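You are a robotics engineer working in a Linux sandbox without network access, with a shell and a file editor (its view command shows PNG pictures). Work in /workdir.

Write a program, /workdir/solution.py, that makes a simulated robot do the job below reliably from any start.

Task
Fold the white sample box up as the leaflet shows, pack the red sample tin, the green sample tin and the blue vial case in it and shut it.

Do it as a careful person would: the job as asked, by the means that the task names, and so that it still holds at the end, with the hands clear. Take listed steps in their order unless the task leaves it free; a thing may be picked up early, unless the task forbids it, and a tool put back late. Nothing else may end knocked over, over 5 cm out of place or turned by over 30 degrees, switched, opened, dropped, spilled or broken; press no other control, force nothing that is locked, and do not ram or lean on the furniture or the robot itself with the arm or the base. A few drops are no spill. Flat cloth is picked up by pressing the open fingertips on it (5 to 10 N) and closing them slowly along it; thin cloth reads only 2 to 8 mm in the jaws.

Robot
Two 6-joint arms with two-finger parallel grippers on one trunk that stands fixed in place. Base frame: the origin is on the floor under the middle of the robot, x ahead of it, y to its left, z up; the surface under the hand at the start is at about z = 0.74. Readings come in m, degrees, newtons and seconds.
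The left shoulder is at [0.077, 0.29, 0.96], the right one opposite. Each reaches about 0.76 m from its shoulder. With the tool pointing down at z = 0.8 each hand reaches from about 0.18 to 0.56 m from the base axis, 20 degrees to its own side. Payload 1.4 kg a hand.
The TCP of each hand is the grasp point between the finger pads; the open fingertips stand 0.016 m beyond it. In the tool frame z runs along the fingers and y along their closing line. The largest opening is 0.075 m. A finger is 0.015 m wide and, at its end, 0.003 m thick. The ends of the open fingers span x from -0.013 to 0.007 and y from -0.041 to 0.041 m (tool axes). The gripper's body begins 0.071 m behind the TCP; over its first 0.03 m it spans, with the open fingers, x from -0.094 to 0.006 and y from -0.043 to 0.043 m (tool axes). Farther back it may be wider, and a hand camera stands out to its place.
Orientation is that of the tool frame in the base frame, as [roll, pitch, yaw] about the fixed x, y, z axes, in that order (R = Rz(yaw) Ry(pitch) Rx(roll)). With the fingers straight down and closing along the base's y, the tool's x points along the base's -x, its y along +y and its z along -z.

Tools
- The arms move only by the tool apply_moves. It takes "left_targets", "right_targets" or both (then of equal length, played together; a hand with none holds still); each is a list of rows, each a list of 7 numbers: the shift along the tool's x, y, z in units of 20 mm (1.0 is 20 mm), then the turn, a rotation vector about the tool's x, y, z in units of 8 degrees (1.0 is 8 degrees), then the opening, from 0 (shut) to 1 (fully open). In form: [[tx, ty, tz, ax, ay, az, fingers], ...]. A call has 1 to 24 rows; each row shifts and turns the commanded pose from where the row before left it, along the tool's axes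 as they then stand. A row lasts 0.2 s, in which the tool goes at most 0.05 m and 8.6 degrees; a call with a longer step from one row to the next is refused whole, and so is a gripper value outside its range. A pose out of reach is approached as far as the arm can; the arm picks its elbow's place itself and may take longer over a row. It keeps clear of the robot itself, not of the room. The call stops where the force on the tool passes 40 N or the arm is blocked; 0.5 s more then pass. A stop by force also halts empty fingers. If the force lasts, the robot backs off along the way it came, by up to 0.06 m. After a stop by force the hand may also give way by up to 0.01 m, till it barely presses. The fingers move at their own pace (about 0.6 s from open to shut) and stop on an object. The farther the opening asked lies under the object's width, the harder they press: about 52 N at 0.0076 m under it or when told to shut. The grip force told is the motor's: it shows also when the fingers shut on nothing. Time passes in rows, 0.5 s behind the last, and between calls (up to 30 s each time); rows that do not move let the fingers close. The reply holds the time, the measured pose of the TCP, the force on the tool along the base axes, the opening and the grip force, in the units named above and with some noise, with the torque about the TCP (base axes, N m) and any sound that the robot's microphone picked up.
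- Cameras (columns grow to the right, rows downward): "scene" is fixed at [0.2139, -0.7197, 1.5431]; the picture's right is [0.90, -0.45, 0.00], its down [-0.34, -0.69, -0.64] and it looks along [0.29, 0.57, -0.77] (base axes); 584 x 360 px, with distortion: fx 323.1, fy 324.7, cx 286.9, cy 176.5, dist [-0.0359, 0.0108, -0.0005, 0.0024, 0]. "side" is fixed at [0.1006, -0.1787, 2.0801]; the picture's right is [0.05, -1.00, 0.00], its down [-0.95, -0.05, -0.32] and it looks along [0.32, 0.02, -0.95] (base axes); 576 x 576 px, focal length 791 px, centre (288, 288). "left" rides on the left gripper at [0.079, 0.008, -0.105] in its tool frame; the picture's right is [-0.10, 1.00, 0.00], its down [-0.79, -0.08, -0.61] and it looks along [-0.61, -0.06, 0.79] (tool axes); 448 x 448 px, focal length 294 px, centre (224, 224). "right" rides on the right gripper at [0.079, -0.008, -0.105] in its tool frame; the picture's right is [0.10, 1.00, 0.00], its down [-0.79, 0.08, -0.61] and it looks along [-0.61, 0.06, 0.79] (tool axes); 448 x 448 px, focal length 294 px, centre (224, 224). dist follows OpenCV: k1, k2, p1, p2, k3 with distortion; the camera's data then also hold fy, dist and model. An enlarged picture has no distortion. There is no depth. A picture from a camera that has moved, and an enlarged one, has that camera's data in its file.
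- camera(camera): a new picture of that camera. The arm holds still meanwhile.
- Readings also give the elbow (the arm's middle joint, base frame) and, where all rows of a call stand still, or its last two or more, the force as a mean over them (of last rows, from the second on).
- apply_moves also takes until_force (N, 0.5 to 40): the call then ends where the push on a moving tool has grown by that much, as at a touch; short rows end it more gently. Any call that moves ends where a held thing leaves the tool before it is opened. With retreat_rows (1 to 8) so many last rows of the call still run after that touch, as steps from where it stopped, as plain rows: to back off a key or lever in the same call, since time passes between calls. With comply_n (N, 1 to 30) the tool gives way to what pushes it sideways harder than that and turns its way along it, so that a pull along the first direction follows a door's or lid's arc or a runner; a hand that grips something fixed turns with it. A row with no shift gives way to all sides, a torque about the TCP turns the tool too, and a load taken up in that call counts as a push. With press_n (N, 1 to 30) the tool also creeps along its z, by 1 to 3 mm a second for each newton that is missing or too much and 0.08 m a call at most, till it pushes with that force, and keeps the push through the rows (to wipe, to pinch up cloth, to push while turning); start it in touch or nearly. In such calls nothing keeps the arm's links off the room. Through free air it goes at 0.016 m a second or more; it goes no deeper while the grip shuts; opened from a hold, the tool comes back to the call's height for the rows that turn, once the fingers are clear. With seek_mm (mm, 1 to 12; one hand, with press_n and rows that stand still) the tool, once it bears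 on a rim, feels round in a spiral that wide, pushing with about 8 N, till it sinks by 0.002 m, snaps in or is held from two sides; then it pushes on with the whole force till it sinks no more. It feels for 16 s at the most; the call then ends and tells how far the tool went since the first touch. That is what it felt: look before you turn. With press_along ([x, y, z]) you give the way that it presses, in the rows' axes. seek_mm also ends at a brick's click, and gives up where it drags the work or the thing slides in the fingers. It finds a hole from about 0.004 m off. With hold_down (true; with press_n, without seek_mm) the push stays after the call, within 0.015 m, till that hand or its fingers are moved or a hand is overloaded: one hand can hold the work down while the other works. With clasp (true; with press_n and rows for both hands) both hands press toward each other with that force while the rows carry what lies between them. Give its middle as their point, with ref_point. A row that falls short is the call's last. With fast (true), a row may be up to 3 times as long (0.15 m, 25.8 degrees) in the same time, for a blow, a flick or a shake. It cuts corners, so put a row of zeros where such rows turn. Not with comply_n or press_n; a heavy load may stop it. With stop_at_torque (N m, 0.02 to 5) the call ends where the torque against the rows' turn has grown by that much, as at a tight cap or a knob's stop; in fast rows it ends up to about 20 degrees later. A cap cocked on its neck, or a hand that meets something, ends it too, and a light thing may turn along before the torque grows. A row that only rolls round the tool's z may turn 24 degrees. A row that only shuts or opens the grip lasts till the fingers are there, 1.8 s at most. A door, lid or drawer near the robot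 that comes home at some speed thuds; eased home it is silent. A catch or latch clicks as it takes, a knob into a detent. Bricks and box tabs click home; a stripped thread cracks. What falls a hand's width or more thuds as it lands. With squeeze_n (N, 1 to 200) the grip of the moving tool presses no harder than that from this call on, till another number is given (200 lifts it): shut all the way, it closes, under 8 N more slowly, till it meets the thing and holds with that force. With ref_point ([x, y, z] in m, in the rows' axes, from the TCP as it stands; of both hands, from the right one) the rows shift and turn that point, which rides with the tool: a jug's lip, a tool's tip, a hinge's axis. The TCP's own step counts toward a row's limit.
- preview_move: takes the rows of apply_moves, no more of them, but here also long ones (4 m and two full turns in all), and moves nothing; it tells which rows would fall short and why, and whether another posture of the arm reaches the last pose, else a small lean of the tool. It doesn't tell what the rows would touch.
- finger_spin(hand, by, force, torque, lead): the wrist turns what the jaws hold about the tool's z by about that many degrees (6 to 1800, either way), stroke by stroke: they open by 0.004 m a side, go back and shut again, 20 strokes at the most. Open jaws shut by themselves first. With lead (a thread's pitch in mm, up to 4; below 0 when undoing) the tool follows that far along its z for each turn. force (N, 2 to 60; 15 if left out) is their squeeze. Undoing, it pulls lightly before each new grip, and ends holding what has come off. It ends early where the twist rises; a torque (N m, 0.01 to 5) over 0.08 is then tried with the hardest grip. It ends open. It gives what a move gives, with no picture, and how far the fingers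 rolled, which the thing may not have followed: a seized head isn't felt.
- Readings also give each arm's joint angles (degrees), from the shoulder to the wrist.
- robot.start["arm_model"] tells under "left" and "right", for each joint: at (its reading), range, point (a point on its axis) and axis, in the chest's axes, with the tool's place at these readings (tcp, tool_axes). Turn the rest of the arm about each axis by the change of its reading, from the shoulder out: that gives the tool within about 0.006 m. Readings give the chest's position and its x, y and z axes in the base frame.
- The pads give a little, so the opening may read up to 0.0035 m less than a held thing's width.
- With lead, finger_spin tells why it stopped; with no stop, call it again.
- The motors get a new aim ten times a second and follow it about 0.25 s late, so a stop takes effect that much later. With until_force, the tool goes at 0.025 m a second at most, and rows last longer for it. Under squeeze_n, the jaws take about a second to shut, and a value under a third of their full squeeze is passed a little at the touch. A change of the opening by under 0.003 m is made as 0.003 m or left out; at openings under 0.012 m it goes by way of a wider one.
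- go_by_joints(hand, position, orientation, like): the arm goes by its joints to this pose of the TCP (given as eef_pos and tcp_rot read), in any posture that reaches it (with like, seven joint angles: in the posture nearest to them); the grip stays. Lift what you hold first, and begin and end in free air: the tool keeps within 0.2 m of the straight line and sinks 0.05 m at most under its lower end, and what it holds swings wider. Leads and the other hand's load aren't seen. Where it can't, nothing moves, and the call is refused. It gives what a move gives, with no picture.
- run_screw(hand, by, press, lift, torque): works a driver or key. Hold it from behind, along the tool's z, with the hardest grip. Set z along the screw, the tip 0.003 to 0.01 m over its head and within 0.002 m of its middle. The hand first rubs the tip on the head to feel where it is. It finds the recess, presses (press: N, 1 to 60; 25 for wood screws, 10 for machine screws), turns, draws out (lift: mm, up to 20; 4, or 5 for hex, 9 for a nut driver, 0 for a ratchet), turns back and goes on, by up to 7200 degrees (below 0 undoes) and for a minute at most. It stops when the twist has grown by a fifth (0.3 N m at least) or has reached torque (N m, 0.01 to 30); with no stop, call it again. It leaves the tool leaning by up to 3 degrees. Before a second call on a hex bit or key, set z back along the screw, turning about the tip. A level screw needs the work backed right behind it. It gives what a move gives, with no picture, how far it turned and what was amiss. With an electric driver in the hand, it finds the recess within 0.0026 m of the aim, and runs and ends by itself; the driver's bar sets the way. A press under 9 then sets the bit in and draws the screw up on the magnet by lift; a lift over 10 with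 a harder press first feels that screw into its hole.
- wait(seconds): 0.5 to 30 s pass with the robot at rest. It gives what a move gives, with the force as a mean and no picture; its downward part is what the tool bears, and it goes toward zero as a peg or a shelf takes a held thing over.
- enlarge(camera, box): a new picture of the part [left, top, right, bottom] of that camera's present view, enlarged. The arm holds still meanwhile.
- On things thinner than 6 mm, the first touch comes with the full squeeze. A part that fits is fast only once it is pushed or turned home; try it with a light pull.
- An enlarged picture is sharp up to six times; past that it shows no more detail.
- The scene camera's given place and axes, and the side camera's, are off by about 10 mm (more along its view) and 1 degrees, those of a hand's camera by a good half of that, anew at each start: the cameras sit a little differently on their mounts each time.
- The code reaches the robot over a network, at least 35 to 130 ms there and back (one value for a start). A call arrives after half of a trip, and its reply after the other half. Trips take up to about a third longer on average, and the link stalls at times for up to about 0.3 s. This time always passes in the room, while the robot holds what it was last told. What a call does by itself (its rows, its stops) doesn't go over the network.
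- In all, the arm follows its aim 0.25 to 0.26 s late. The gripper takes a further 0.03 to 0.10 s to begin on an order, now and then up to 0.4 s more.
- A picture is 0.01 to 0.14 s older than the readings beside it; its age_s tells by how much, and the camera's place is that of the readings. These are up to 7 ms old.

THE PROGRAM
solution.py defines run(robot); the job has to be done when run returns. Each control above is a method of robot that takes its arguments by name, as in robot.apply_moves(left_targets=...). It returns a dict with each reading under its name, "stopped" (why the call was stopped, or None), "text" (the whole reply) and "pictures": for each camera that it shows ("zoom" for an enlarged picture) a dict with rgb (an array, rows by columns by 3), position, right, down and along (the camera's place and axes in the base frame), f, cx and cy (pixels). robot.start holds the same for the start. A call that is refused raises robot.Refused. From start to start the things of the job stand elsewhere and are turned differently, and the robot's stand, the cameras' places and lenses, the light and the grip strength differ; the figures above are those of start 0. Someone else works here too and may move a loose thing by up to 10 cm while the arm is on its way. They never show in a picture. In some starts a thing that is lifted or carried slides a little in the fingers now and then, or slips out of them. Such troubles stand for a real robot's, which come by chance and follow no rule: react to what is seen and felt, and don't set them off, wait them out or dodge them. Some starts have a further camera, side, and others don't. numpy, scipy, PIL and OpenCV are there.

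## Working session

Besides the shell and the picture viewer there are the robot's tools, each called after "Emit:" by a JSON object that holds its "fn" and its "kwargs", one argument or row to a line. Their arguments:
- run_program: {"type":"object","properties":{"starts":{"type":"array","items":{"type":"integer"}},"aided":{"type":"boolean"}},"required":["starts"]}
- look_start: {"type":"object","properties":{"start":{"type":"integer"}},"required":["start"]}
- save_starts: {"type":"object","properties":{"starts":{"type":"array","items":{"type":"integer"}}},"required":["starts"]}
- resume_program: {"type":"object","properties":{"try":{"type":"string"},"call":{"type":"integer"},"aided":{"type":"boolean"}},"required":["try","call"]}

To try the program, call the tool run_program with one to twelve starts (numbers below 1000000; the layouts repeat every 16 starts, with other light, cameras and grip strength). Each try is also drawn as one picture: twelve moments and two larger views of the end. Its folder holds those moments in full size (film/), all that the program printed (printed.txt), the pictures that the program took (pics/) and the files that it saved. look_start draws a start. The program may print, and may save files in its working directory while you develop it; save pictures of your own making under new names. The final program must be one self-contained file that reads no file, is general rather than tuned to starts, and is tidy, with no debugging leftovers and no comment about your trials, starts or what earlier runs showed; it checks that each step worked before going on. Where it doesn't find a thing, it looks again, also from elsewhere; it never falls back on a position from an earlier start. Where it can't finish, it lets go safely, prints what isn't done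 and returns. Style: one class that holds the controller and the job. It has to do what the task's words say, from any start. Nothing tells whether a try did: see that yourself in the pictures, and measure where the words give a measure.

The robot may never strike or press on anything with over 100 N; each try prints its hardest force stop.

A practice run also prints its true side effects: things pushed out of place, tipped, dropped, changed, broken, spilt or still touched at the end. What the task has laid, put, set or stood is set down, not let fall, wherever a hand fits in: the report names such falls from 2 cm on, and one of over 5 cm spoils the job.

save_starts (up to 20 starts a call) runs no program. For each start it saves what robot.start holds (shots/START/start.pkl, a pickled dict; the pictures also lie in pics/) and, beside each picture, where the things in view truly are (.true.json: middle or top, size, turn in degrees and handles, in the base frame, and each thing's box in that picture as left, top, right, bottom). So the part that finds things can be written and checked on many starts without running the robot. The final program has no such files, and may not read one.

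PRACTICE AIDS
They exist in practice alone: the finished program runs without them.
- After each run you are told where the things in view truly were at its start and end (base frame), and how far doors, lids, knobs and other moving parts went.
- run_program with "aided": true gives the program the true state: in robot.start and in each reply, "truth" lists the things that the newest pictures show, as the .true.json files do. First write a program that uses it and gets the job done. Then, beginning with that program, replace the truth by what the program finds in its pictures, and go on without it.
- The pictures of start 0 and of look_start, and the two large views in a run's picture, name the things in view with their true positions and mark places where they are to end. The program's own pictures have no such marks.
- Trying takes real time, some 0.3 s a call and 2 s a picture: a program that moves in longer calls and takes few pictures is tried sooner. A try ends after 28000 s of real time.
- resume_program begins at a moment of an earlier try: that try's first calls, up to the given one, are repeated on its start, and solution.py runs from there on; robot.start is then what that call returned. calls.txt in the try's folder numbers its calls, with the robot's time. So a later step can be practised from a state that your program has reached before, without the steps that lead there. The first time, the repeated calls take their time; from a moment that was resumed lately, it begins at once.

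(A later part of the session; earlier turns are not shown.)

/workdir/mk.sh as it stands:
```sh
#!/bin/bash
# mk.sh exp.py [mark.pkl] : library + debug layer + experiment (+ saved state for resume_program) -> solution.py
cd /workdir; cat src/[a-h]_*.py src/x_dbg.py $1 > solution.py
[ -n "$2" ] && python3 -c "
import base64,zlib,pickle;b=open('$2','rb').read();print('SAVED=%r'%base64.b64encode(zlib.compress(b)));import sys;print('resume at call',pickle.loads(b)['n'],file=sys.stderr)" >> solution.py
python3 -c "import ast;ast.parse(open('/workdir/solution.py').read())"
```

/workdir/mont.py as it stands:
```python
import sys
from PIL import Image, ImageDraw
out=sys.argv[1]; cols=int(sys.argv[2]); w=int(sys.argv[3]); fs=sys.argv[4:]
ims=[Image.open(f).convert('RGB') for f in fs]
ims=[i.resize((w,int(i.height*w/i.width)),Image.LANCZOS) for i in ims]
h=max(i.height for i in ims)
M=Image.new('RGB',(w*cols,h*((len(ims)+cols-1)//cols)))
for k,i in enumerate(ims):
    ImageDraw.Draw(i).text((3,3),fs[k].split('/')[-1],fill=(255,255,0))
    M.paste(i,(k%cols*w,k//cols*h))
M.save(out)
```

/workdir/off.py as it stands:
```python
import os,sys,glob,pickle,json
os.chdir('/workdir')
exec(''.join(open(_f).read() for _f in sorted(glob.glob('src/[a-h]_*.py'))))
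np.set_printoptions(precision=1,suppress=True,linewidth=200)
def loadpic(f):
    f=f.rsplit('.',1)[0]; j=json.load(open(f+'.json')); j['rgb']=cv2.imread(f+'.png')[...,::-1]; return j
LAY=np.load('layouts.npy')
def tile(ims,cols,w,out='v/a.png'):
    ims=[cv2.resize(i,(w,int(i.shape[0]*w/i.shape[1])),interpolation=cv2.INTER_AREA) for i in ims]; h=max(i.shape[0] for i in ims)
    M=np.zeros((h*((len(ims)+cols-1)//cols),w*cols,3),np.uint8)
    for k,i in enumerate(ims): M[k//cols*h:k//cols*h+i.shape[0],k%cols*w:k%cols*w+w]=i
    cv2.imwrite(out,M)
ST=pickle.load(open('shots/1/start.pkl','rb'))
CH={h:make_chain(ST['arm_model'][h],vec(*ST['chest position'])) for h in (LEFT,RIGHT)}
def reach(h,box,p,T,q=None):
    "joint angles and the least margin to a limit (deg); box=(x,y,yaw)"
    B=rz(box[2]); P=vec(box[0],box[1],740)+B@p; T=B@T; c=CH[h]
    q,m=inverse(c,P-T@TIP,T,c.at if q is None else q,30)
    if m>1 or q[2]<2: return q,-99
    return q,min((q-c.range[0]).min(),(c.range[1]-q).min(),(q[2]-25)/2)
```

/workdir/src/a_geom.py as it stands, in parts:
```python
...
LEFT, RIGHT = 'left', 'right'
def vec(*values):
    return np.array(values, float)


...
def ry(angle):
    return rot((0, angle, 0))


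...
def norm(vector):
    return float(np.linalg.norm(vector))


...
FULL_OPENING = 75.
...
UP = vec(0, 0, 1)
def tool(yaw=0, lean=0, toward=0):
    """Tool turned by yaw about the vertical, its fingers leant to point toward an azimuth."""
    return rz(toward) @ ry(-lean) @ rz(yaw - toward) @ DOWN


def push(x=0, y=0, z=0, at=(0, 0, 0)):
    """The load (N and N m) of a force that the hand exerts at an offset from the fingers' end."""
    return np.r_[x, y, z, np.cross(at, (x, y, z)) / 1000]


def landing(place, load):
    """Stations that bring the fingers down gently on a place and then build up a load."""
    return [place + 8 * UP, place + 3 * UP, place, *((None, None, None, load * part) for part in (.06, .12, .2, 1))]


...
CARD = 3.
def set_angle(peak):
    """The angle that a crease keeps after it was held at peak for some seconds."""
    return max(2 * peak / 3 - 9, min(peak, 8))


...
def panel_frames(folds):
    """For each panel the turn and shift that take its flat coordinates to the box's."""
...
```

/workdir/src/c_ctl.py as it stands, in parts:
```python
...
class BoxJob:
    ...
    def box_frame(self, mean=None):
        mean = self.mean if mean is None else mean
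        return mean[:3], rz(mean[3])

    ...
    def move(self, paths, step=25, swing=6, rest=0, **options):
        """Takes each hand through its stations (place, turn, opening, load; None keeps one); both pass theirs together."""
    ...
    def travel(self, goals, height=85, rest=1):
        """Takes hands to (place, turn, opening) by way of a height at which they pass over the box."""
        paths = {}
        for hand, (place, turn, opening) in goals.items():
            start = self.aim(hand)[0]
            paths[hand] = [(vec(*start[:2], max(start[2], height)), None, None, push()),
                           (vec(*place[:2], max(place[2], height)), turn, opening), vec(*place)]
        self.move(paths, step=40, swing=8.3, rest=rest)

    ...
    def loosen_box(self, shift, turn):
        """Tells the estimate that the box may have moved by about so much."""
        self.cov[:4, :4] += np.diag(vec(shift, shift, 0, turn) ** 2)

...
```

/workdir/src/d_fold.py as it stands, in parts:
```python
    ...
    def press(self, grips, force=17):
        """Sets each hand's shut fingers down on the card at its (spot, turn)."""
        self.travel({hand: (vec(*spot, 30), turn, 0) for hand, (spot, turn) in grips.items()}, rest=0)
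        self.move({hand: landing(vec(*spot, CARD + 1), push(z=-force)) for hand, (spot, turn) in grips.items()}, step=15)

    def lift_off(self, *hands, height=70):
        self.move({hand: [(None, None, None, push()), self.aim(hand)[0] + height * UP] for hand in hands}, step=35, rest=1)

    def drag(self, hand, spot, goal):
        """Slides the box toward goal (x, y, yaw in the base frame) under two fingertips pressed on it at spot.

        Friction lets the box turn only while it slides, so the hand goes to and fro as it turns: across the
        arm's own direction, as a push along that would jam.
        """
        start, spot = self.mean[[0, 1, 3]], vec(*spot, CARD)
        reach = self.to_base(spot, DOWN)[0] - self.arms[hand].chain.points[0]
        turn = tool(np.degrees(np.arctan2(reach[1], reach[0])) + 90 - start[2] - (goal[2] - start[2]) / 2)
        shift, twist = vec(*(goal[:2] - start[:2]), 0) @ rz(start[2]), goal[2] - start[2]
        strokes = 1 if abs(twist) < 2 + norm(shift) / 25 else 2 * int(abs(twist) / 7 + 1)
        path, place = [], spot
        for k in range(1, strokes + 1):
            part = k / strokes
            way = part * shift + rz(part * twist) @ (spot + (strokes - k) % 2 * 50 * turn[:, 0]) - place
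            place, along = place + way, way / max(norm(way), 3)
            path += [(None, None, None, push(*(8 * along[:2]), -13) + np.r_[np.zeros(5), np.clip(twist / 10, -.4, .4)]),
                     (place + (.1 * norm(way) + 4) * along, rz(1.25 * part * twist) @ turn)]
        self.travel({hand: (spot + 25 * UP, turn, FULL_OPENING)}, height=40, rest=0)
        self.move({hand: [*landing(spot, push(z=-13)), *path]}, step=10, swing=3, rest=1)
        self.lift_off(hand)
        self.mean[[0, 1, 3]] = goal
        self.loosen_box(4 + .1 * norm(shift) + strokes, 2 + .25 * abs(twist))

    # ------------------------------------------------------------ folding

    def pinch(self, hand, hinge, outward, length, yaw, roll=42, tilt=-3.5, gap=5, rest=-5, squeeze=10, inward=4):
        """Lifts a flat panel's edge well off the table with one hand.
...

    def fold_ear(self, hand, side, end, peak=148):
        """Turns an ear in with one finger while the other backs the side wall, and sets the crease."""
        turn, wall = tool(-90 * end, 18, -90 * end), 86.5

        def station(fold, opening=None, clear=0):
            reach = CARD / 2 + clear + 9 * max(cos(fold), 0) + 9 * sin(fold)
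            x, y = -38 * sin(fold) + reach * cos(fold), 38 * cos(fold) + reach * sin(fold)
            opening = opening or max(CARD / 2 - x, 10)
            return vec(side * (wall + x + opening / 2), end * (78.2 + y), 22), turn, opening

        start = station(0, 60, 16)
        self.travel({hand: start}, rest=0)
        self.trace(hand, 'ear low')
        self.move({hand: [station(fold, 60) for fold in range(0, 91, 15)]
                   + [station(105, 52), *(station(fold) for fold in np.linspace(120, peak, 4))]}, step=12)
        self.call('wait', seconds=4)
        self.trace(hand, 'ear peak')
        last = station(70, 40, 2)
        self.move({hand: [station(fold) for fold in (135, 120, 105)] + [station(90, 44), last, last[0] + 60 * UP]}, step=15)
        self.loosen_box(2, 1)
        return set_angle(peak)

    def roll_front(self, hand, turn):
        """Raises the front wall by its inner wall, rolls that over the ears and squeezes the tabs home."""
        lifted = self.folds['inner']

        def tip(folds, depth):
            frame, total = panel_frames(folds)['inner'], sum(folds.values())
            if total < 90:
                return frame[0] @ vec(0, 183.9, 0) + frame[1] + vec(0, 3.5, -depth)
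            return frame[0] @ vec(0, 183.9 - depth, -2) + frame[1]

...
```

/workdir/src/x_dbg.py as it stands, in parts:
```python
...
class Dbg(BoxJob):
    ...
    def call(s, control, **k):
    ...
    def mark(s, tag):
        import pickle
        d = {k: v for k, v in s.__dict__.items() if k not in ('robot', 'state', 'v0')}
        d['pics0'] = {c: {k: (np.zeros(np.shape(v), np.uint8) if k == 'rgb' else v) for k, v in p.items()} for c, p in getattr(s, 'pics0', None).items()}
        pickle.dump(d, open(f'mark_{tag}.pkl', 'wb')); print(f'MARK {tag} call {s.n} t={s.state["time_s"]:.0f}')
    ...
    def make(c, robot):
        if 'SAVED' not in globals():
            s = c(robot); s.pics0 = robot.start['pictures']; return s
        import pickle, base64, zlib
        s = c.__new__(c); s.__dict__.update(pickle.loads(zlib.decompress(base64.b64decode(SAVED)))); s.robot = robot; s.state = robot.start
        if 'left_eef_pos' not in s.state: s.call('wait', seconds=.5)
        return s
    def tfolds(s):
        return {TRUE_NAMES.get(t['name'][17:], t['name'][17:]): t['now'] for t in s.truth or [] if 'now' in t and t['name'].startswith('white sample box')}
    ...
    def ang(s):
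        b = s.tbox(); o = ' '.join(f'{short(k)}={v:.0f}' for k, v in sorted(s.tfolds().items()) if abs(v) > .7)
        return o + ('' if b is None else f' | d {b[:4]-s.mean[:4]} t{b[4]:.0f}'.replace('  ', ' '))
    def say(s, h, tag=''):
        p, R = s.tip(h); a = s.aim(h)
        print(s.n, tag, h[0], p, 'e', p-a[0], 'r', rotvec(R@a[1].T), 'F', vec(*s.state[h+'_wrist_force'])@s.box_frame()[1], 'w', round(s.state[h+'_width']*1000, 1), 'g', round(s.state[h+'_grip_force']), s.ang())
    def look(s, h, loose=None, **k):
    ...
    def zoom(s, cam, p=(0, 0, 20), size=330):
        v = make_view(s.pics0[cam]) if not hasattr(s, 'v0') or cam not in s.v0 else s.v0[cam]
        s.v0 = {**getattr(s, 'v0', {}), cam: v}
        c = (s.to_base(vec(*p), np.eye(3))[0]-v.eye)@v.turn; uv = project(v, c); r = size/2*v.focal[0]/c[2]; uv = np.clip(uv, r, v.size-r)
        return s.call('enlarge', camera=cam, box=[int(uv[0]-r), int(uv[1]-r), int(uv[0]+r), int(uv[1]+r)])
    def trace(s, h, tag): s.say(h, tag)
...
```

```bash
cd /workdir && tail -5 runs/024_start15/printed.txt && ls exp && cat > exp/e1.py <<'EOF'


def run(robot):
    s = Dbg.make(robot); R = RIGHT; L = LEFT
    s.say(L, 'start'); s.say(R, 'start')
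    for side, nm in ((1, 'far back ear'), (-1, 'near back ear')):
        s.travel({R: (vec(side*70, -110, 95), tool(90, 18, 90), 60)}, rest=2); s.look(R, {'far side': 3, 'near side': 3})
        s.folds[nm] = s.fold_ear(R, side, -1); s.look(R, {nm: 8, nm.split()[0]+' side': 3}); print(s.ang())
        s.zoom('scene')
    s.mark('backears')
EOF
./mk.sh exp/e1.py runs/024_start15/mark_sides.pkl
```

```text
42 low r [-154.9  -47.2    4.4] e [-3.4 -2.2 -1.9] r [-0.3  0.5  0.3] F [ 0.6 -0.5  2. ] w 0.0 fbe=-1 ffe=-1 fs=78 ns=20 | d [ 3.  2.2 -0.5 1.4] t0
44 peak r [-60.1 -46.1  27.2] e [-1.3 -1.1 -1. ] r [-0.6  0.1  0.2] F [-6.7 -4.   4.3] w 0.0 fbe=-1 ffe=-1 fs=78 nbe=-5 nfe=-5 ns=137 | d [ 3.  2.2 -0.5 1.4] t0
45 swept r [-118.   -43.7   76.4] e [2.1 1.3 0.8] r [ 0.7 -0.2 -0.1] F [-0.4 -1.7 -3.2] w 0.0 fbe=-1 ffe=-1 fs=78 nbe=-1 nfe=-1 ns=79 | d [ 3.  2.2 -0.5 1.4] t0
46 look r ok 72 / 120 dp [1.3 1.3 0.3] dr [ 0.1 -0.  -0.1] ns=81
MARK sides call 47 t=92
p1.py
p10.py
p2.py
p3.py
p4.py
p5.py
p6.py
p7.py
p8.py
p9.py
q1.py
q2.py
q3.py
q4.py
r1.py
r2.py
r3.py
r4.py
s1.pyresume at call 47
```

Emit:
{"fn": "resume_program", "kwargs": {
  "try": "024_start15",
  "call": 47,
  "aided": true
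}}

```text
start 15: the program ran to its end; ended at 122 s after 16 calls; force stops 0; side effects: shipper is still touched; picture: runs/036_start15/film.png
truly, at the start (base frame, m): white sample box middle [0.353, -0.045, 0.741], turned -172.0 degrees; red sample tin middle [0.588, 0.24, 0.75], turned 145.0 degrees; white sample box inside top [0.353, -0.047, 0.743], turned -172.0 degrees; green sample tin middle [0.267, 0.242, 0.75], turned -108.0 degrees; blue vial case middle [0.358, 0.295, 0.75], turned -3.0 degrees; white sample box right side middle [0.243, -0.061, 0.741], turned to 0.0 degrees (shut 90.0, open 0.0); white sample box right front ear middle [0.228, 0.045, 0.741], turned to -0.0 degrees (shut 90.0, open 0.0); white sample box front wall middle [0.338, 0.06, 0.741], turned to -0.0 degrees (shut 90.0, open 0.0); white sample box wall top middle [0.334, 0.088, 0.741], turned to -0.0 degrees (shut 90.0, open 0.0); white sample box inner wall middle [0.33, 0.115, 0.741], turned to 0.0 degrees (shut 90.0, open 0.0); white sample box right back ear middle [0.258, -0.166, 0.741], turned to 0.0 degrees (shut 90.0, open 0.0); white sample box back wall middle [0.368, -0.15, 0.741], turned to -0.0 degrees (shut 90.0, open 0.0); white sample box left side middle [0.463, -0.029, 0.741], turned to 0.0 degrees (shut 90.0, open 0.0); white sample box left front ear middle [0.447, 0.077, 0.741], turned to -0.0 degrees (shut 90.0, open 0.0); white sample box left back ear middle [0.478, -0.134, 0.741], turned to 0.0 degrees (shut 90.0, open 0.0); white sample box right lid wing middle [0.283, -0.268, 0.741], turned to 0.0 degrees (shut 90.0, open 0.0)
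truly, at the end (base frame, m): white sample box middle [0.392, -0.047, 0.742], turned -175.0 degrees; red sample tin middle [0.588, 0.24, 0.75], turned 145.0 degrees; white sample box inside top [0.392, -0.049, 0.743], turned -175.0 degrees; green sample tin middle [0.267, 0.242, 0.75], turned -108.0 degrees; blue vial case middle [0.358, 0.295, 0.75], turned -3.0 degrees; white sample box front wall middle [0.383, 0.059, 0.742], turned to 0.8 degrees (shut 90.0, open 0.0); white sample box wall top middle [0.38, 0.086, 0.742], turned to -0.0 degrees (shut 90.0, open 0.0); white sample box right back ear middle [0.311, -0.16, 0.766], turned to 0.7 degrees (shut 90.0, open 0.0); white sample box inner wall middle [0.378, 0.114, 0.743], turned to -0.0 degrees (shut 90.0, open 0.0); white sample box right front ear middle [0.291, 0.052, 0.765], turned to -0.9 degrees (shut 90.0, open 0.0); white sample box left front ear middle [0.475, 0.068, 0.765], turned to -1.2 degrees (shut 90.0, open 0.0); white sample box right side middle [0.301, -0.055, 0.766], turned to 78.9 degrees (shut 90.0, open 0.0); white sample box left side middle [0.483, -0.039, 0.766], turned to 77.8 degrees (shut 90.0, open 0.0); white sample box back wall middle [0.401, -0.153, 0.742], turned to -0.1 degrees (shut 90.0, open 0.0); white sample box right lid wing middle [0.31, -0.266, 0.742], turned to 0.0 degrees (shut 90.0, open 0.0); white sample box lid middle [0.41, -0.254, 0.741], turned to 0.0 degrees (shut 90.0, open 0.0)
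truly, parts that move: white sample box right side turns from 90 (shut) to 0 (open) degrees: 0 at the start, 0 to 137.1 on the way, 78.9 at the end; white sample box right front ear turns from 90 (shut) to 0 (open) degrees: -0 at the start, -5.3 to 0.3 on the way, -0.9 at the end; white sample box front wall turns from 90 (shut) to 0 (open) degrees: -0 at the start, -0 to 1.1 on the way, 0.8 at the end; white sample box wall top turns from 90 (shut) to 0 (open) degrees: -0 at the start, -0 to -0 on the way, -0 at the end; white sample box inner wall turns from 90 (shut) to 0 (open) degrees: 0 at the start, 0 to 0 on the way, -0 at the end; white sample box right back ear turns from 90 (shut) to 0 (open) degrees: 0 at the start, -5.3 to 1.6 on the way, 0.7 at the end; white sample box back wall turns from 90 (shut) to 0 (open) degrees: -0 at the start, -0.4 to 0.2 on the way, -0.1 at the end; white sample box left side turns from 90 (shut) to 0 (open) degrees: 0 at the start, 0 to 135.2 on the way, 77.8 at the end
47 start l [-4.5 72.8  1.3] e [-5.9  2.9 -2.6] r [0.6 1.1 0. ] F [ 0.5  1.7 20.2] w 0.0 g 40 fbe=-1 ffe=-1 fs=78 nbe=-1 nfe=-1 ns=79 | d [ 4.  2.8 -0.5 1.3] t0
47 start r [-118.5  -44.4   76.5] e [ 0.5 -0.7  0.6] r [ 0.3  0.1 -0.2] F [ 1.5 -1.5 -2.4] w 0.0 g 37 fbe=-1 ffe=-1 fs=78 nbe=-1 nfe=-1 ns=79 | d [ 4.  2.8 -0.5 1.3] t0
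49 look r ok 165 / 219 dp [-0.3  0.4 -0.8] dr [-0.6  0.1 -0.3] fs=78 ns=80
50 ear low r [ 136.3 -119.6   14.5] e [-6.7 -3.4 -7.5] r [-0.6  1.7  0.1] F [-1.2  0.3  0.7] w 59.7 g 0 fbe=-1 ffe=-1 fs=78 nfe=-1 ns=79 | d [ 4.7 5. -0.5 1.2] t0
52 ear peak r [ 93.6 -61.2  27.3] e [ 19.1 -11.9   5.3] r [-2.5 -3.9 -0.8] F [-3.2 -3.7  2.2] w 27.0 g 0 fbe=3 ffe=-1 fs=107 front=1 nfe=-1 ns=79 | d [ 4.7 5. -0.5 1.2] t0
54 look r ok 103 / 175 dp [4.6 3.4 0.2] dr [-0.  -0.2  1.5] fbe=90 fs=77
fbe=2 ffe=-1 fs=78 front=1 nfe=-1 ns=79 | d [4.9 5.4 0.5 1.7] t0
57 look r ok 213 / 309 dp [ 1.  -1.9  0.8] dr [-0.4 -0.5 -0.1] fs=79 ns=80
58 ear low r [-154.5 -123.7   18.4] e [-11.5  -7.5  -3.6] r [-1.9  2.8 -0.1] F [ 0.6 -0.9  1.1] w 60.4 g 0 ffe=-1 fs=78 front=1 nbe=-1 nfe=-1 ns=79 | d [4.2 5. 0.5 1.7] t0
60 ear peak r [-99.1 -68.1  16.8] e [-24.6 -18.8  -5.2] r [-4.2  5.2 -1. ] F [-3.6 -3.9  2.3] w 27.0 g 0 ffe=-1 fs=78 front=1 nbe=2 nfe=-1 ns=107 | d [ 4.2 5. -0.5 1.7] t0
62 look r BAD 95 / 224 dp [-0.1  0.1 -0. ] dr [0. 0. 0.] nbe=90 ns=80
ffe=-1 fs=78 front=1 nfe=-1 ns=79 | d [9.2 5. 0.5 4.7] t0
MARK backears call 63 t=122
```

```bash
cd /workdir
python3 - <<'EOF'
import re
p='/workdir/src/d_fold.py'; s=open(p).read()
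a=s.index('    def fold_ear'); b=s.index('    def roll_front')
s=s[:a]+'''    def fold_ear(self, hand, which, end, peak=140):
        """Takes an ear by its faces and turns it in about its crease, with the side wall kept leaning out a little."""
        side, ear = which + ' side', f'{which} {end} ear'
        across, along = 1 if which == 'far' else -1, 1 if end == 'front' else -1

        def station(fold, opening, rise=0):
            turn, shift = panel_frames({side: 81, ear: fold})[ear]
            return (turn @ vec(across * (113.5 + rise), along * 114, CARD / 2) + shift,
                    ry(9 * across) @ tool(across * along * (.87 * fold - 76)), opening)

        self.travel({hand: station(0, 40, 50)})
        self.look(hand, {side: 3})
        self.move({hand: [station(0, 40)]}, step=12, rest=1)
        self.move({hand: [station(0, 0)]}, rest=4, squeeze_n=8)
        self.trace(hand, 'ear held')
        self.move({hand: [station(fold, 0) for fold in np.linspace(0, peak, 20)[1:]]}, swing=8)
        self.call('wait', seconds=4)
        self.trace(hand, 'ear peak')
        self.move({hand: [*(station(fold, 0) for fold in np.linspace(peak, 85, 7)[1:]), station(85, 25), station(85, 25),
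                          station(85, 25, 30), station(85, 25, 65)]}, swing=8, rest=1)
        self.folds[ear] = set_angle(peak)
        self.loosen_box(2, 1)

'''+s[b:]
open(p,'w').write(s)
EOF
python3 - <<'EOF'
exec(open('/workdir/off.py').read())
print(CH[RIGHT].range, CH[LEFT].range)
for h,end in ((RIGHT,'back'),(LEFT,'front')):
  for which in ('far','near'):
    across, along = 1 if which == 'far' else -1, 1 if end == 'front' else -1
    side, ear = which + ' side', f'{which} {end} ear'
    for fold,rise in ((0,50),(0,0),(70,0),(140,0),(85,65)):
        turn, shift = panel_frames({side: 81, ear: fold})[ear]
        p=turn @ vec(across * (113.5 + rise), along * 114, CARD / 2) + shift; T=ry(9 * across) @ tool(across * along * (.87 * fold - 76))
        print(h,ear,fold,p,*reach(h,(395,-50,0),p,T))
EOF
```

```text
[[-148.  -88.    2.  -88.    2. -118.]
 [ 173.  118.  175.   88.  178.  118.]] [[-148.  -88.    2.  -88.    2. -118.]
 [ 173.  118.  175.   88.  178.  118.]]
right far back ear 0 [  98.5 -114.    77.6] [ 20.7  67.6  34.3  86.6  86.8 -55.5] 1.4311560748193841
right far back ear 0 [  90.7 -114.    28.2] [ 21.   66.   48.7  73.7  86.8 -55.2] 11.846270730707133
right far back ear 70 [ 57.5 -90.4  33.4] [20.3 64.4 51.7 72.3 86.9  4.9] 13.356479737594999
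right far back ear 140 [ 68.  -50.8  31.8] [20.  63.7 53.2 71.6 86.9 65.5] 14.087272461686556
right far back ear 85 [ 65.7 -81.3  97.9] [19.8 66.3 33.3 88.8 87.  17.5] -0.8403277273180834
right near back ear 0 [ -98.5 -114.    77.6] [ 23.1   1.1 139.5  31.   93.5  98.9] 19.126946340793452
right near back ear 0 [ -90.7 -114.    28.2] [ 22.4  11.9 142.6  17.2  93.4  98.2] 19.839509137967866
right near back ear 70 [-57.5 -90.4  33.4] [ 27.   24.1 121.3  26.5  94.1  41.8] 48.173672024886045
right near back ear 140 [-68.  -50.8  31.8] [ 40.6  29.5 113.5  30.1  95.8  -5.5] 44.24365725749821
right near back ear 85 [-65.7 -81.3  97.9] [ 30.4  16.6 114.3  41.4  94.5  32.2] 44.65624557912833
left far front ear 0 [ 98.5 114.   77.6] [ 30.6  76.5  16.4  90.9  85.6 -45.9] -99
left far front ear 0 [ 90.7 114.   28.2] [ 31.   78.9  22.5  83.5  85.5 -45.5] -99
left far front ear 70 [57.5 90.4 33.4] [30.3 82.1 15.9 88.1 85.4 15.1] -99
left far front ear 140 [68.  50.8 31.8] [30.1 86.   8.1 92.3 85.4 75.9] -99
left far front ear 85 [65.7 81.3 97.9] [29.7 75.2 15.4 93.1 85.4 28. ] -99
left near front ear 0 [-98.5 114.   77.6] [ 41.5  12.4 126.5  34.3  95.9 117.2] 0.8490093432951653
left near front ear 0 [-90.7 114.   28.2] [ 40.5  21.1 129.1  22.9  95.8 116.2] 1.8465424661294634
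left near front ear 70 [-57.5  90.4  33.4] [ 40.4  34.  105.   34.1  95.8  55.2] 40.01635044585939
left near front ear 140 [-68.   50.8  31.8] [50.9 42.7 90.4 41.1 97.   4.7] 32.718352855103326
left near front ear 85 [-65.7  81.3  97.9] [43.2 28.8 96.6 48.  96.1 44.9] 35.814263047664674
```

```bash
cd /workdir && python3 - <<'EOF'
p='/workdir/src/d_fold.py'; s=open(p).read()
s=s.replace('''            turn, shift = panel_frames({side: 81, ear: fold})[ear]
            return (turn @ vec(across * (113.5 + rise), along * 114, CARD / 2) + shift,
                    ry(9 * across) @ tool(across * along * (.87 * fold - 76)), opening)
''','''            turn, shift = panel_frames({side: 83, ear: fold})[ear]
            return (turn @ vec(across * 113.5, along * 114, CARD / 2) + shift + rise * UP,
                    ry(across * (7 - rise / 5)) @ tool(across * along * (.87 * fold - 76)), opening)
''')
a=s.index('    def drag'); b=s.index('    # ------------------------------------------------------------ folding')
s=s[:a]+'''    def drag(self, hand, spot, goal, turn=None):
        """Slides the box to goal (x, y in the base frame) under fingertips that are pressed on it at spot."""
        spot, shift = vec(*spot, CARD), vec(*(goal[:2] - self.mean[:2]), 0) @ self.box_frame()[1]
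        along = shift / norm(shift)
        turn = tool(-self.mean[3]) if turn is None else turn
        self.travel({hand: (spot + 25 * UP, turn, FULL_OPENING)})
        self.move({hand: [*landing(spot, push(z=-14)), (None, None, None, push(*(5 * along[:2]), -14)), spot + 1.05 * shift]},
                  step=12, rest=1)
        moved = self.tip(hand)[0] - spot
        self.lift_off(hand)
        self.mean[:2] += (self.box_frame()[1] @ moved)[:2]
        self.loosen_box(4 + .08 * norm(shift), 2 + .03 * norm(shift))

'''+s[b:]
open(p,'w').write(s)
p='/workdir/src/c_ctl.py'; s=open(p).read()
s=s.replace('''                           (vec(*place[:2], max(place[2], height)), turn, opening), vec(*place)]
        self.move(paths, step=40, swing=8.3, rest=rest)''','''                           (vec(*place[:2], max(place[2] + 15, height)), turn, opening), vec(*place) + 15 * UP,
                           vec(*place) + 6 * UP, vec(*place)]
        self.move(paths, step=35, swing=8.3, rest=rest)''')
open(p,'w').write(s)
EOF
cat > exp/e1.py <<'EOF'


def run(robot):
    s = Dbg.make(robot); R = RIGHT; L = LEFT
    for which in ('far', 'near'):
        s.fold_ear(R, which, 'back'); s.look(R, {which+' back ear': 8, which+' side': 3}); print(s.ang())
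    s.zoom('scene')
    s.mark('backears')
    s.lift_off(L); s.travel({L: (vec(0, 220, 110), tool(0), 75)})
    s.drag(R, (0, 0), vec(375, -15), tool(0)); s.look(R); print(s.ang())
    s.travel({R: (vec(0, -60, 80), tool(0, 30, 70), 0)}); s.look(R)
    s.press({R: ((0, -30), tool(0, 30, 70))})
    for which in ('far', 'near'):
        s.fold_ear(L, which, 'front'); s.look(L, {which+' front ear': 8, which+' side': 3}); print(s.ang())
    s.zoom('scene')
    s.mark('ears')
EOF
./mk.sh exp/e1.py runs/024_start15/mark_sides.pkl
```

```text
resume at call 47
```

Emit:
{"fn": "resume_program", "kwargs": {
  "try": "024_start15",
  "call": 47,
  "aided": true
}}

```text
start 15: the program ran to its end; ended at 202 s after 44 calls; force stops 0; side effects: shipper is still touched; picture: runs/037_start15/film.png
truly, at the start (base frame, m): white sample box middle [0.353, -0.045, 0.741], turned -172.0 degrees; red sample tin middle [0.588, 0.24, 0.75], turned 145.0 degrees; white sample box inside top [0.353, -0.047, 0.743], turned -172.0 degrees; green sample tin middle [0.267, 0.242, 0.75], turned -108.0 degrees; blue vial case middle [0.358, 0.295, 0.75], turned -3.0 degrees; white sample box right side middle [0.243, -0.061, 0.741], turned to 0.0 degrees (shut 90.0, open 0.0); white sample box right front ear middle [0.228, 0.045, 0.741], turned to -0.0 degrees (shut 90.0, open 0.0); white sample box front wall middle [0.338, 0.06, 0.741], turned to -0.0 degrees (shut 90.0, open 0.0); white sample box wall top middle [0.334, 0.088, 0.741], turned to -0.0 degrees (shut 90.0, open 0.0); white sample box inner wall middle [0.33, 0.115, 0.741], turned to 0.0 degrees (shut 90.0, open 0.0); white sample box right back ear middle [0.258, -0.166, 0.741], turned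 to 0.0 degrees (shut 90.0, open 0.0); white sample box back wall middle [0.368, -0.15, 0.741], turned to -0.0 degrees (shut 90.0, open 0.0); white sample box left side middle [0.463, -0.029, 0.741], turned to 0.0 degrees (shut 90.0, open 0.0); white sample box left front ear middle [0.447, 0.077, 0.741], turned to -0.0 degrees (shut 90.0, open 0.0); white sample box left back ear middle [0.478, -0.134, 0.741], turned to 0.0 degrees (shut 90.0, open 0.0); white sample box right lid wing middle [0.283, -0.268, 0.741], turned to 0.0 degrees (shut 90.0, open 0.0)
truly, at the end (base frame, m): white sample box middle [0.385, -0.022, 0.741], turned -177.0 degrees; red sample tin middle [0.588, 0.24, 0.75], turned 145.0 degrees; white sample box inside top [0.385, -0.024, 0.743], turned -177.0 degrees; green sample tin middle [0.267, 0.242, 0.75], turned -108.0 degrees; blue vial case middle [0.358, 0.295, 0.75], turned -3.0 degrees; white sample box back wall middle [0.39, -0.128, 0.741], turned to 0.1 degrees (shut 90.0, open 0.0); white sample box right back ear middle [0.324, -0.11, 0.77], turned to 77.9 degrees (shut 90.0, open 0.0); white sample box left back ear middle [0.454, -0.103, 0.771], turned to 77.3 degrees (shut 90.0, open 0.0); white sample box right front ear middle [0.317, 0.059, 0.771], turned to 77.7 degrees (shut 90.0, open 0.0); white sample box right side middle [0.294, -0.027, 0.766], turned to 79.2 degrees (shut 90.0, open 0.0); white sample box left side middle [0.476, -0.018, 0.766], turned to 78.5 degrees (shut 90.0, open 0.0); white sample box front wall middle [0.379, 0.084, 0.742], turned to 0.1 degrees (shut 90.0, open 0.0); white sample box wall top middle [0.378, 0.112, 0.742], turned to -0.0 degrees (shut 90.0, open 0.0); white sample box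 left front ear middle [0.443, 0.065, 0.771], turned to 78.8 degrees (shut 90.0, open 0.0); white sample box inner wall middle [0.376, 0.139, 0.742], turned to -0.0 degrees (shut 90.0, open 0.0); white sample box lid middle [0.395, -0.229, 0.742], turned to -0.1 degrees (shut 90.0, open 0.0)
truly, parts that move: white sample box right side turns from 90 (shut) to 0 (open) degrees: 0 at the start, 0 to 81.2 on the way, 79.2 at the end; white sample box right front ear turns from 90 (shut) to 0 (open) degrees: -0 at the start, -0.9 to 135 on the way, 77.7 at the end; white sample box front wall turns from 90 (shut) to 0 (open) degrees: -0 at the start, -0 to 0.4 on the way, 0.1 at the end; white sample box wall top turns from 90 (shut) to 0 (open) degrees: -0 at the start, -0 to -0 on the way, -0 at the end; white sample box inner wall turns from 90 (shut) to 0 (open) degrees: 0 at the start, 0 to 0 on the way, -0 at the end; white sample box right back ear turns from 90 (shut) to 0 (open) degrees: 0 at the start, -0.9 to 135.9 on the way, 77.9 at the end; white sample box back wall turns from 90 (shut) to 0 (open) degrees: -0 at the start, -0.2 to 0.1 on the way, 0.1 at the end; white sample box left side turns from 90 (shut) to 0 (open) degrees: 0 at the start, 0 to 82.7 on the way, 78.5 at the end
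49 look r ok 140 / 194 dp [-1.8  2.  -0.2] dr [ 0.1  0.2 -0.1] fs=78
51 ear held r [  83.3 -112.1   29.9] e [-6.5  1.9  1.6] r [0.7 1.7 0.2] F [-4.2 -0.8  1.6] w 2.7 g 11 fbe=13 ffe=-1 fs=81 nfe=-1 ns=79 | d [ 4.7 4.1 -0.5 1.3] t0
53 ear peak r [ 65.7 -52.3  32.6] e [-1.2 -1.5  1.5] r [-0.4  0.1  0.3] F [ 3.6  2.4 -0.7] w 2.7 g 12 fbe=135 ffe=-1 fs=83 nbe=-1 nfe=-1 ns=79 | d [ 4.7 4.1 -0.5 1.3] t0
55 look r ok 111 / 129 dp [-1.5  1.4  1. ] dr [ 0.2 -0.1 -0.4] fbe=84 fs=79
fbe=78 ffe=-1 fs=78 nbe=-1 nfe=-1 ns=79 | d [3.6 4.9 0.5 0.8] t0
57 look r ok 85 / 117 dp [3.9 2.1 0.8] dr [ 0.5 -0.6 -0.1] ns=81
59 ear held r [ -81.1 -113.2   26.8] e [ 8.7  0.8 -1.5] r [ 0.1 -1.8 -0.7] F [ 1.4 -1.2 -0.1] w 2.7 g 11 ffe=-1 fs=78 nbe=14 nfe=-1 ns=80 | d [3.6 5.1 0.4 0.8] t0
61 ear peak r [-63.2 -46.5  30.2] e [ 3.6  4.1 -1.3] r [ 0.4 -1.  -0.5] F [2.6 3.2 1.4] w 2.7 g 12 fbe=78 ffe=-1 fs=78 nbe=136 nfe=-1 ns=80 | d [ 3.6 5.1 -0.6 0.8] t0
63 look r ok 134 / 169 dp [-0.6 -2.5  0.8] dr [-0.  -0.1  0.6] nbe=84 ns=81
fbe=78 ffe=-1 fs=78 nbe=78 nfe=-1 ns=79 | d [ 1.9 3.3 -0.6 1.3] t0
MARK backears call 64 t=136
70 look r ok 122 / 182 dp [-3.   7.9 -0.7] dr [-0.1  0.2 -0.3] 
fbe=77 ffe=-1 fs=78 nbe=78 nfe=-1 ns=79 | d [ 5.8 0.6 -0.6 1. ] t0
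72 look r ok 168 / 222 dp [-1.2  1.   0.1] dr [-0.3 -0.5  0.5] 
76 look l ok 150 / 191 dp [-0.3  4.6 -2.5] dr [ 0.8 -0.   0.5] fs=78
78 ear held l [ 85.4 111.6  32.3] e [-4.4 -2.4  4. ] r [-0.6  1.4 -0.1] F [-1.3 -0.2  3.4] w 3.8 g 5 fbe=77 ffe=11 fs=78 nbe=78 nfe=-1 ns=79 | d [ 3.5 2.4 -0.6 1.3] t0
80 ear peak l [65.8 54.3 34.4] e [-1.1  3.5  3.3] r [0.5 0.4 0.2] F [ 2.  -1.3  0.9] w 3.0 g 12 fbe=77 ffe=137 fs=81 nbe=78 nfe=-1 ns=79 | d [ 3.5 2.4 -0.6 1.3] t0
82 look l ok 91 / 100 dp [ 0.  -2.5  0.3] dr [-0.4 -0.   0.4] ffe=84 fs=80
fbe=77 ffe=79 fs=78 nbe=78 nfe=-1 ns=79 | d [ 3.8 1.1 -0.6 1.6] t0
84 look l ok 94 / 111 dp [ 5.   1.7 -1.7] dr [-0.2 -0.3  0.1] ns=81
86 ear held l [-82.7 114.4  26. ] e [ 7.1  0.4 -2.3] r [ 0.2 -1.4  1.2] F [ 1.1 -0.   2.7] w 2.7 g 12 fbe=77 ffe=79 fs=78 nbe=78 nfe=12 ns=81 | d [ 5.9 1.8 -0.6 1.1] t0
88 ear peak l [-62.2  49.6  30.5] e [ 4.8 -1.2 -0.6] r [ 0.2 -1.3  0.1] F [-1.3  0.9  0.6] w 2.7 g 11 fbe=77 ffe=79 fs=78 nbe=78 nfe=135 ns=81 | d [ 5.9 1.8 -0.6 1.1] t0
90 look l ok 111 / 137 dp [-2.5  0.5  0.4] dr [ 0.1  0.4 -0.2] nfe=84 ns=81
fbe=77 ffe=79 fs=78 nbe=78 nfe=78 ns=79 | d [ 5.1 1.8 -0.7 1. ] t0
MARK ears call 91 t=201
```

```bash
cd /workdir; ls runs/037_start15/pics | tail -8; python3 mont.py v/a.png 2 600 runs/037_start15/pics/*zoom*.png runs/037_start15/fit090.jpg runs/037_start15/fit072.jpg
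```

```text
108_left.json
108_left.png
111_left.json
111_left.png
118_left.json
118_left.png
119_zoom.json
119_zoom.png
```

View /workdir/v/a.png

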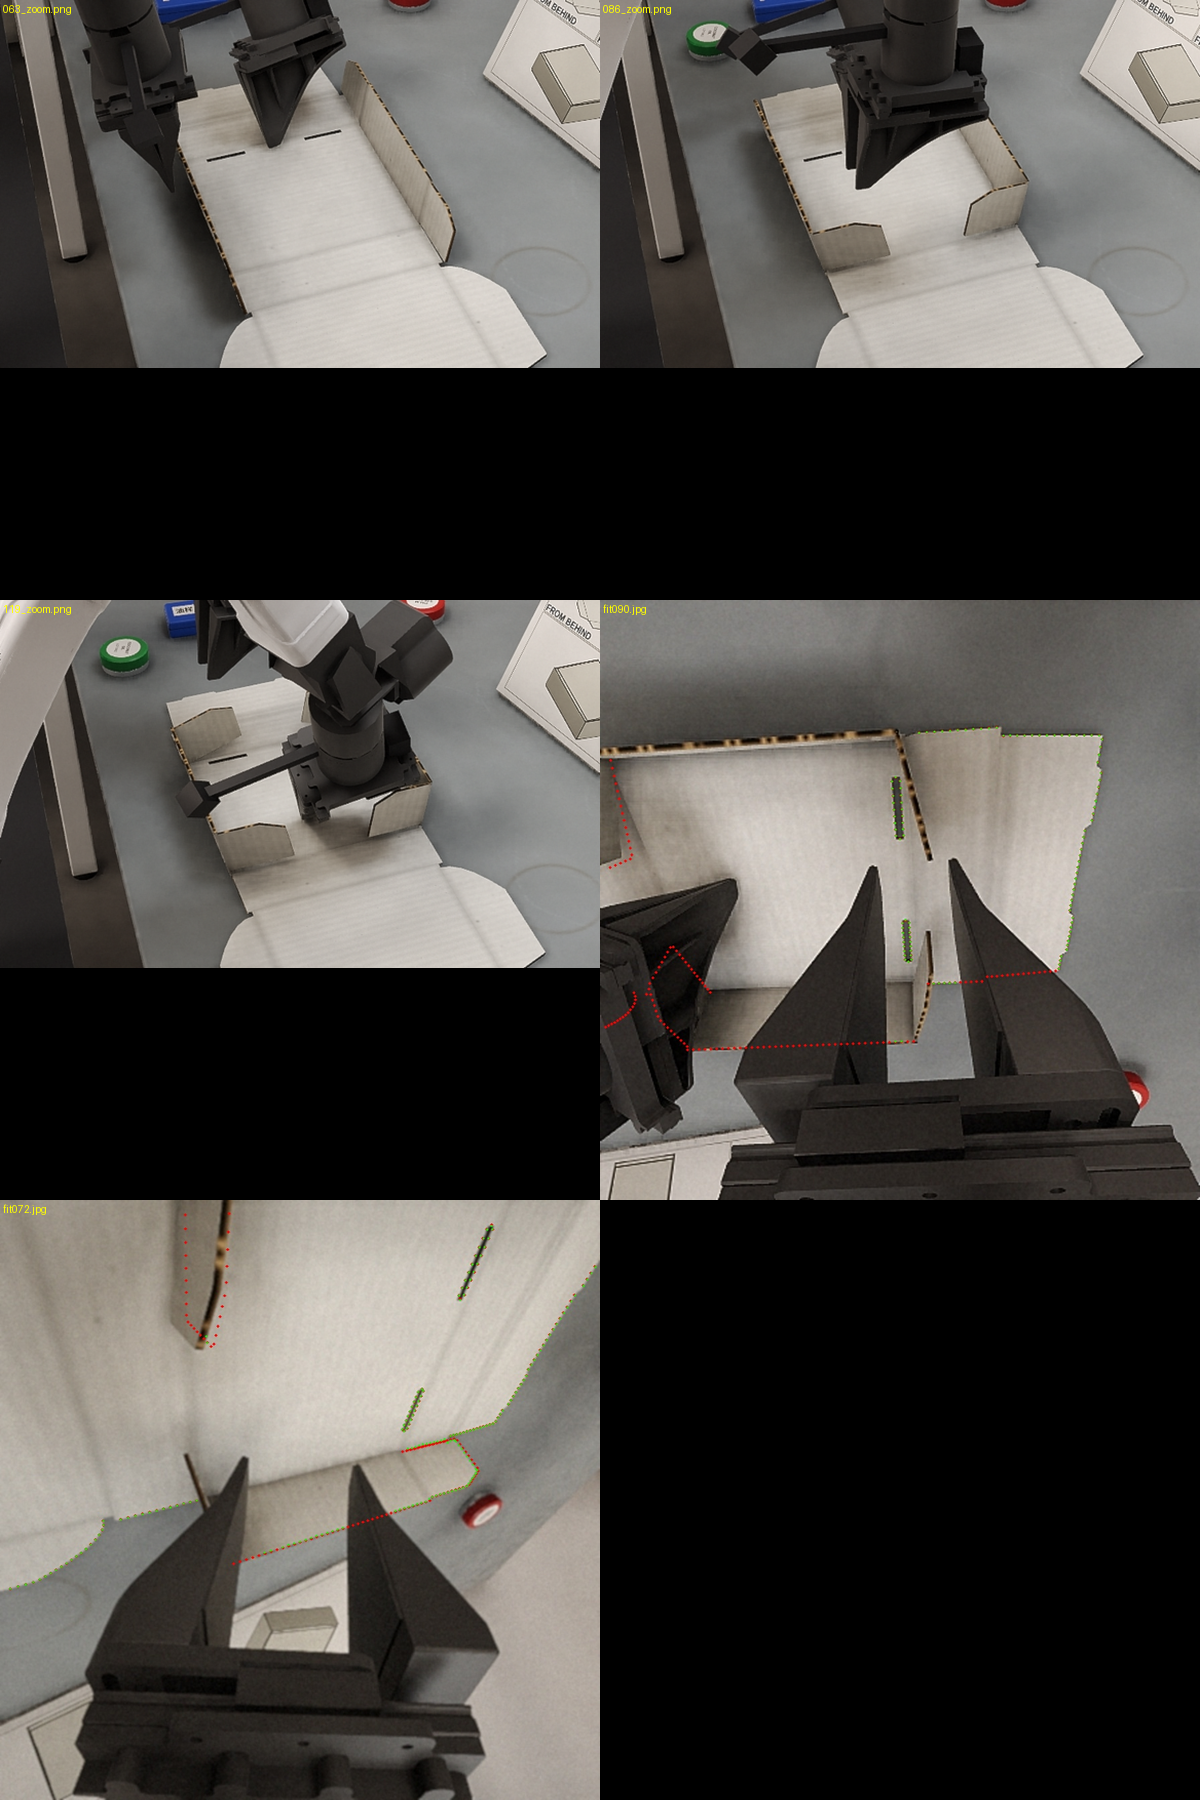

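```bash
cd /workdir && cat > exp/e2.py <<'EOF'


def run(robot):
    s = Dbg.make(robot); R = RIGHT; L = LEFT
    s.folds.update(s.tfolds())
    s.travel({L: (vec(-5, 155, 70), tool(0), 75)}, height=95); s.look(L)
    s.folds['inner'] = s.pinch(L, (-5, 137.5), 90, 46.4, 0, 46); s.look(L, {'inner': 4}); print(s.ang())
    s.folds.update(s.tfolds())
    s.mark('inner')
    def tr(h, tag): s.say(h, tag); s.zoom('side', (0, 100, 20), 260)
    s.trace = tr
    s.roll_front(L, tool(0))
    s.look(L); print(s.ang()); del s.trace
    s.mark('front')
EOF
./mk.sh exp/e2.py runs/037_start15/mark_ears.pkl
```

```text
resume at call 91
```

Emit:
{"fn": "resume_program", "kwargs": {
  "try": "037_start15",
  "call": 91,
  "aided": true
}}

```text
start 15: the program crashed; ended at 212 s after 6 calls; force stops 0; side effects: shipper is still touched; shipper inner is still touched; picture: runs/038_start15/film.png
truly, at the start (base frame, m): white sample box middle [0.353, -0.045, 0.741], turned -172.0 degrees; red sample tin middle [0.588, 0.24, 0.75], turned 145.0 degrees; white sample box inside top [0.353, -0.047, 0.743], turned -172.0 degrees; green sample tin middle [0.267, 0.242, 0.75], turned -108.0 degrees; blue vial case middle [0.358, 0.295, 0.75], turned -3.0 degrees; white sample box right side middle [0.243, -0.061, 0.741], turned to 0.0 degrees (shut 90.0, open 0.0); white sample box right front ear middle [0.228, 0.045, 0.741], turned to -0.0 degrees (shut 90.0, open 0.0); white sample box front wall middle [0.338, 0.06, 0.741], turned to -0.0 degrees (shut 90.0, open 0.0); white sample box wall top middle [0.334, 0.088, 0.741], turned to -0.0 degrees (shut 90.0, open 0.0); white sample box inner wall middle [0.33, 0.115, 0.741], turned to 0.0 degrees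 (shut 90.0, open 0.0); white sample box right back ear middle [0.258, -0.166, 0.741], turned to 0.0 degrees (shut 90.0, open 0.0); white sample box back wall middle [0.368, -0.15, 0.741], turned to -0.0 degrees (shut 90.0, open 0.0); white sample box left side middle [0.463, -0.029, 0.741], turned to 0.0 degrees (shut 90.0, open 0.0); white sample box left front ear middle [0.447, 0.077, 0.741], turned to -0.0 degrees (shut 90.0, open 0.0); white sample box left back ear middle [0.478, -0.134, 0.741], turned to 0.0 degrees (shut 90.0, open 0.0); white sample box right lid wing middle [0.283, -0.268, 0.741], turned to 0.0 degrees (shut 90.0, open 0.0)
truly, at the end (base frame, m): white sample box middle [0.385, -0.022, 0.741], turned -177.0 degrees; red sample tin middle [0.588, 0.24, 0.75], turned 145.0 degrees; white sample box inside top [0.385, -0.024, 0.743], turned -177.0 degrees; green sample tin middle [0.267, 0.242, 0.75], turned -108.0 degrees; blue vial case middle [0.358, 0.295, 0.75], turned -3.0 degrees; white sample box inner wall middle [0.376, 0.139, 0.741], turned to 0.6 degrees (shut 90.0, open 0.0); white sample box wall top middle [0.378, 0.112, 0.741], turned to -0.5 degrees (shut 90.0, open 0.0); white sample box front wall middle [0.379, 0.084, 0.741], turned to -0.0 degrees (shut 90.0, open 0.0); white sample box back wall middle [0.39, -0.128, 0.741], turned to 0.1 degrees (shut 90.0, open 0.0); white sample box right back ear middle [0.324, -0.109, 0.77], turned to 77.9 degrees (shut 90.0, open 0.0); white sample box left back ear middle [0.454, -0.103, 0.771], turned to 77.3 degrees (shut 90.0, open 0.0); white sample box right side middle [0.294, -0.027, 0.766], turned to 79.2 degrees (shut 90.0, open 0.0); white sample box right front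 ear middle [0.317, 0.059, 0.771], turned to 77.7 degrees (shut 90.0, open 0.0); white sample box left side middle [0.476, -0.018, 0.766], turned to 78.5 degrees (shut 90.0, open 0.0); white sample box left front ear middle [0.443, 0.065, 0.771], turned to 78.8 degrees (shut 90.0, open 0.0); white sample box lid middle [0.395, -0.229, 0.742], turned to -0.1 degrees (shut 90.0, open 0.0)
truly, parts that move: white sample box right side turns from 90 (shut) to 0 (open) degrees: 0 at the start, 0 to 81.2 on the way, 79.2 at the end; white sample box right front ear turns from 90 (shut) to 0 (open) degrees: -0 at the start, -0.9 to 135 on the way, 77.7 at the end; white sample box front wall turns from 90 (shut) to 0 (open) degrees: -0 at the start, -0 to 0.4 on the way, -0 at the end; white sample box wall top turns from 90 (shut) to 0 (open) degrees: -0 at the start, -0.5 to -0 on the way, -0.5 at the end; white sample box inner wall turns from 90 (shut) to 0 (open) degrees: 0 at the start, 0 to 0.6 on the way, 0.6 at the end; white sample box right back ear turns from 90 (shut) to 0 (open) degrees: 0 at the start, -0.9 to 135.9 on the way, 77.9 at the end; white sample box back wall turns from 90 (shut) to 0 (open) degrees: -0 at the start, -0.2 to 0.1 on the way, 0.1 at the end; white sample box left side turns from 90 (shut) to 0 (open) degrees: 0 at the start, 0 to 82.7 on the way, 78.5 at the end
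93 look l ok 93 / 117 dp [-0.   0.8  0.5] dr [-0.4  0.1  0.1] 
Traceback (most recent call last):
  File "solution.py", line 806, in run
    s.folds['inner'] = s.pinch(L, (-5, 137.5), 90, 46.4, 0, 46); s.look(L, {'inner': 4}); print(s.ang())
                       ~~~~~~~^^^^^^^^^^^^^^^^^^^^^^^^^^^^^^^^^
  File "solution.py", line 637, in pinch
    self.move({hand: path})
    ~~~~~~~~~^^^^^^^^^^^^^^
  File "solution.py", line 467, in move
    rows = self.plan(paths, step, swing, rest)
  File "solution.py", line 496, in plan
    poses = {hand: self.command_for(self.arms[hand], start[0] + (goal[0] - start[0]) * part,
                   ~~~~~~~~~~~~~~~~^^^^^^^^^^^^^^^^^^^^^^^^^^^^^^^^^^^^^^^^^^^^^^^^^^^^^^^^^
  File "solution.py", line 457, in command_for
    raise Mishap(f'a pose is out of reach {np.round(q)} {miss:.0f}')
<run_path>.Mishap: a pose is out of reach [ 39.  74.  50.  91. 121.  53.] 0
```

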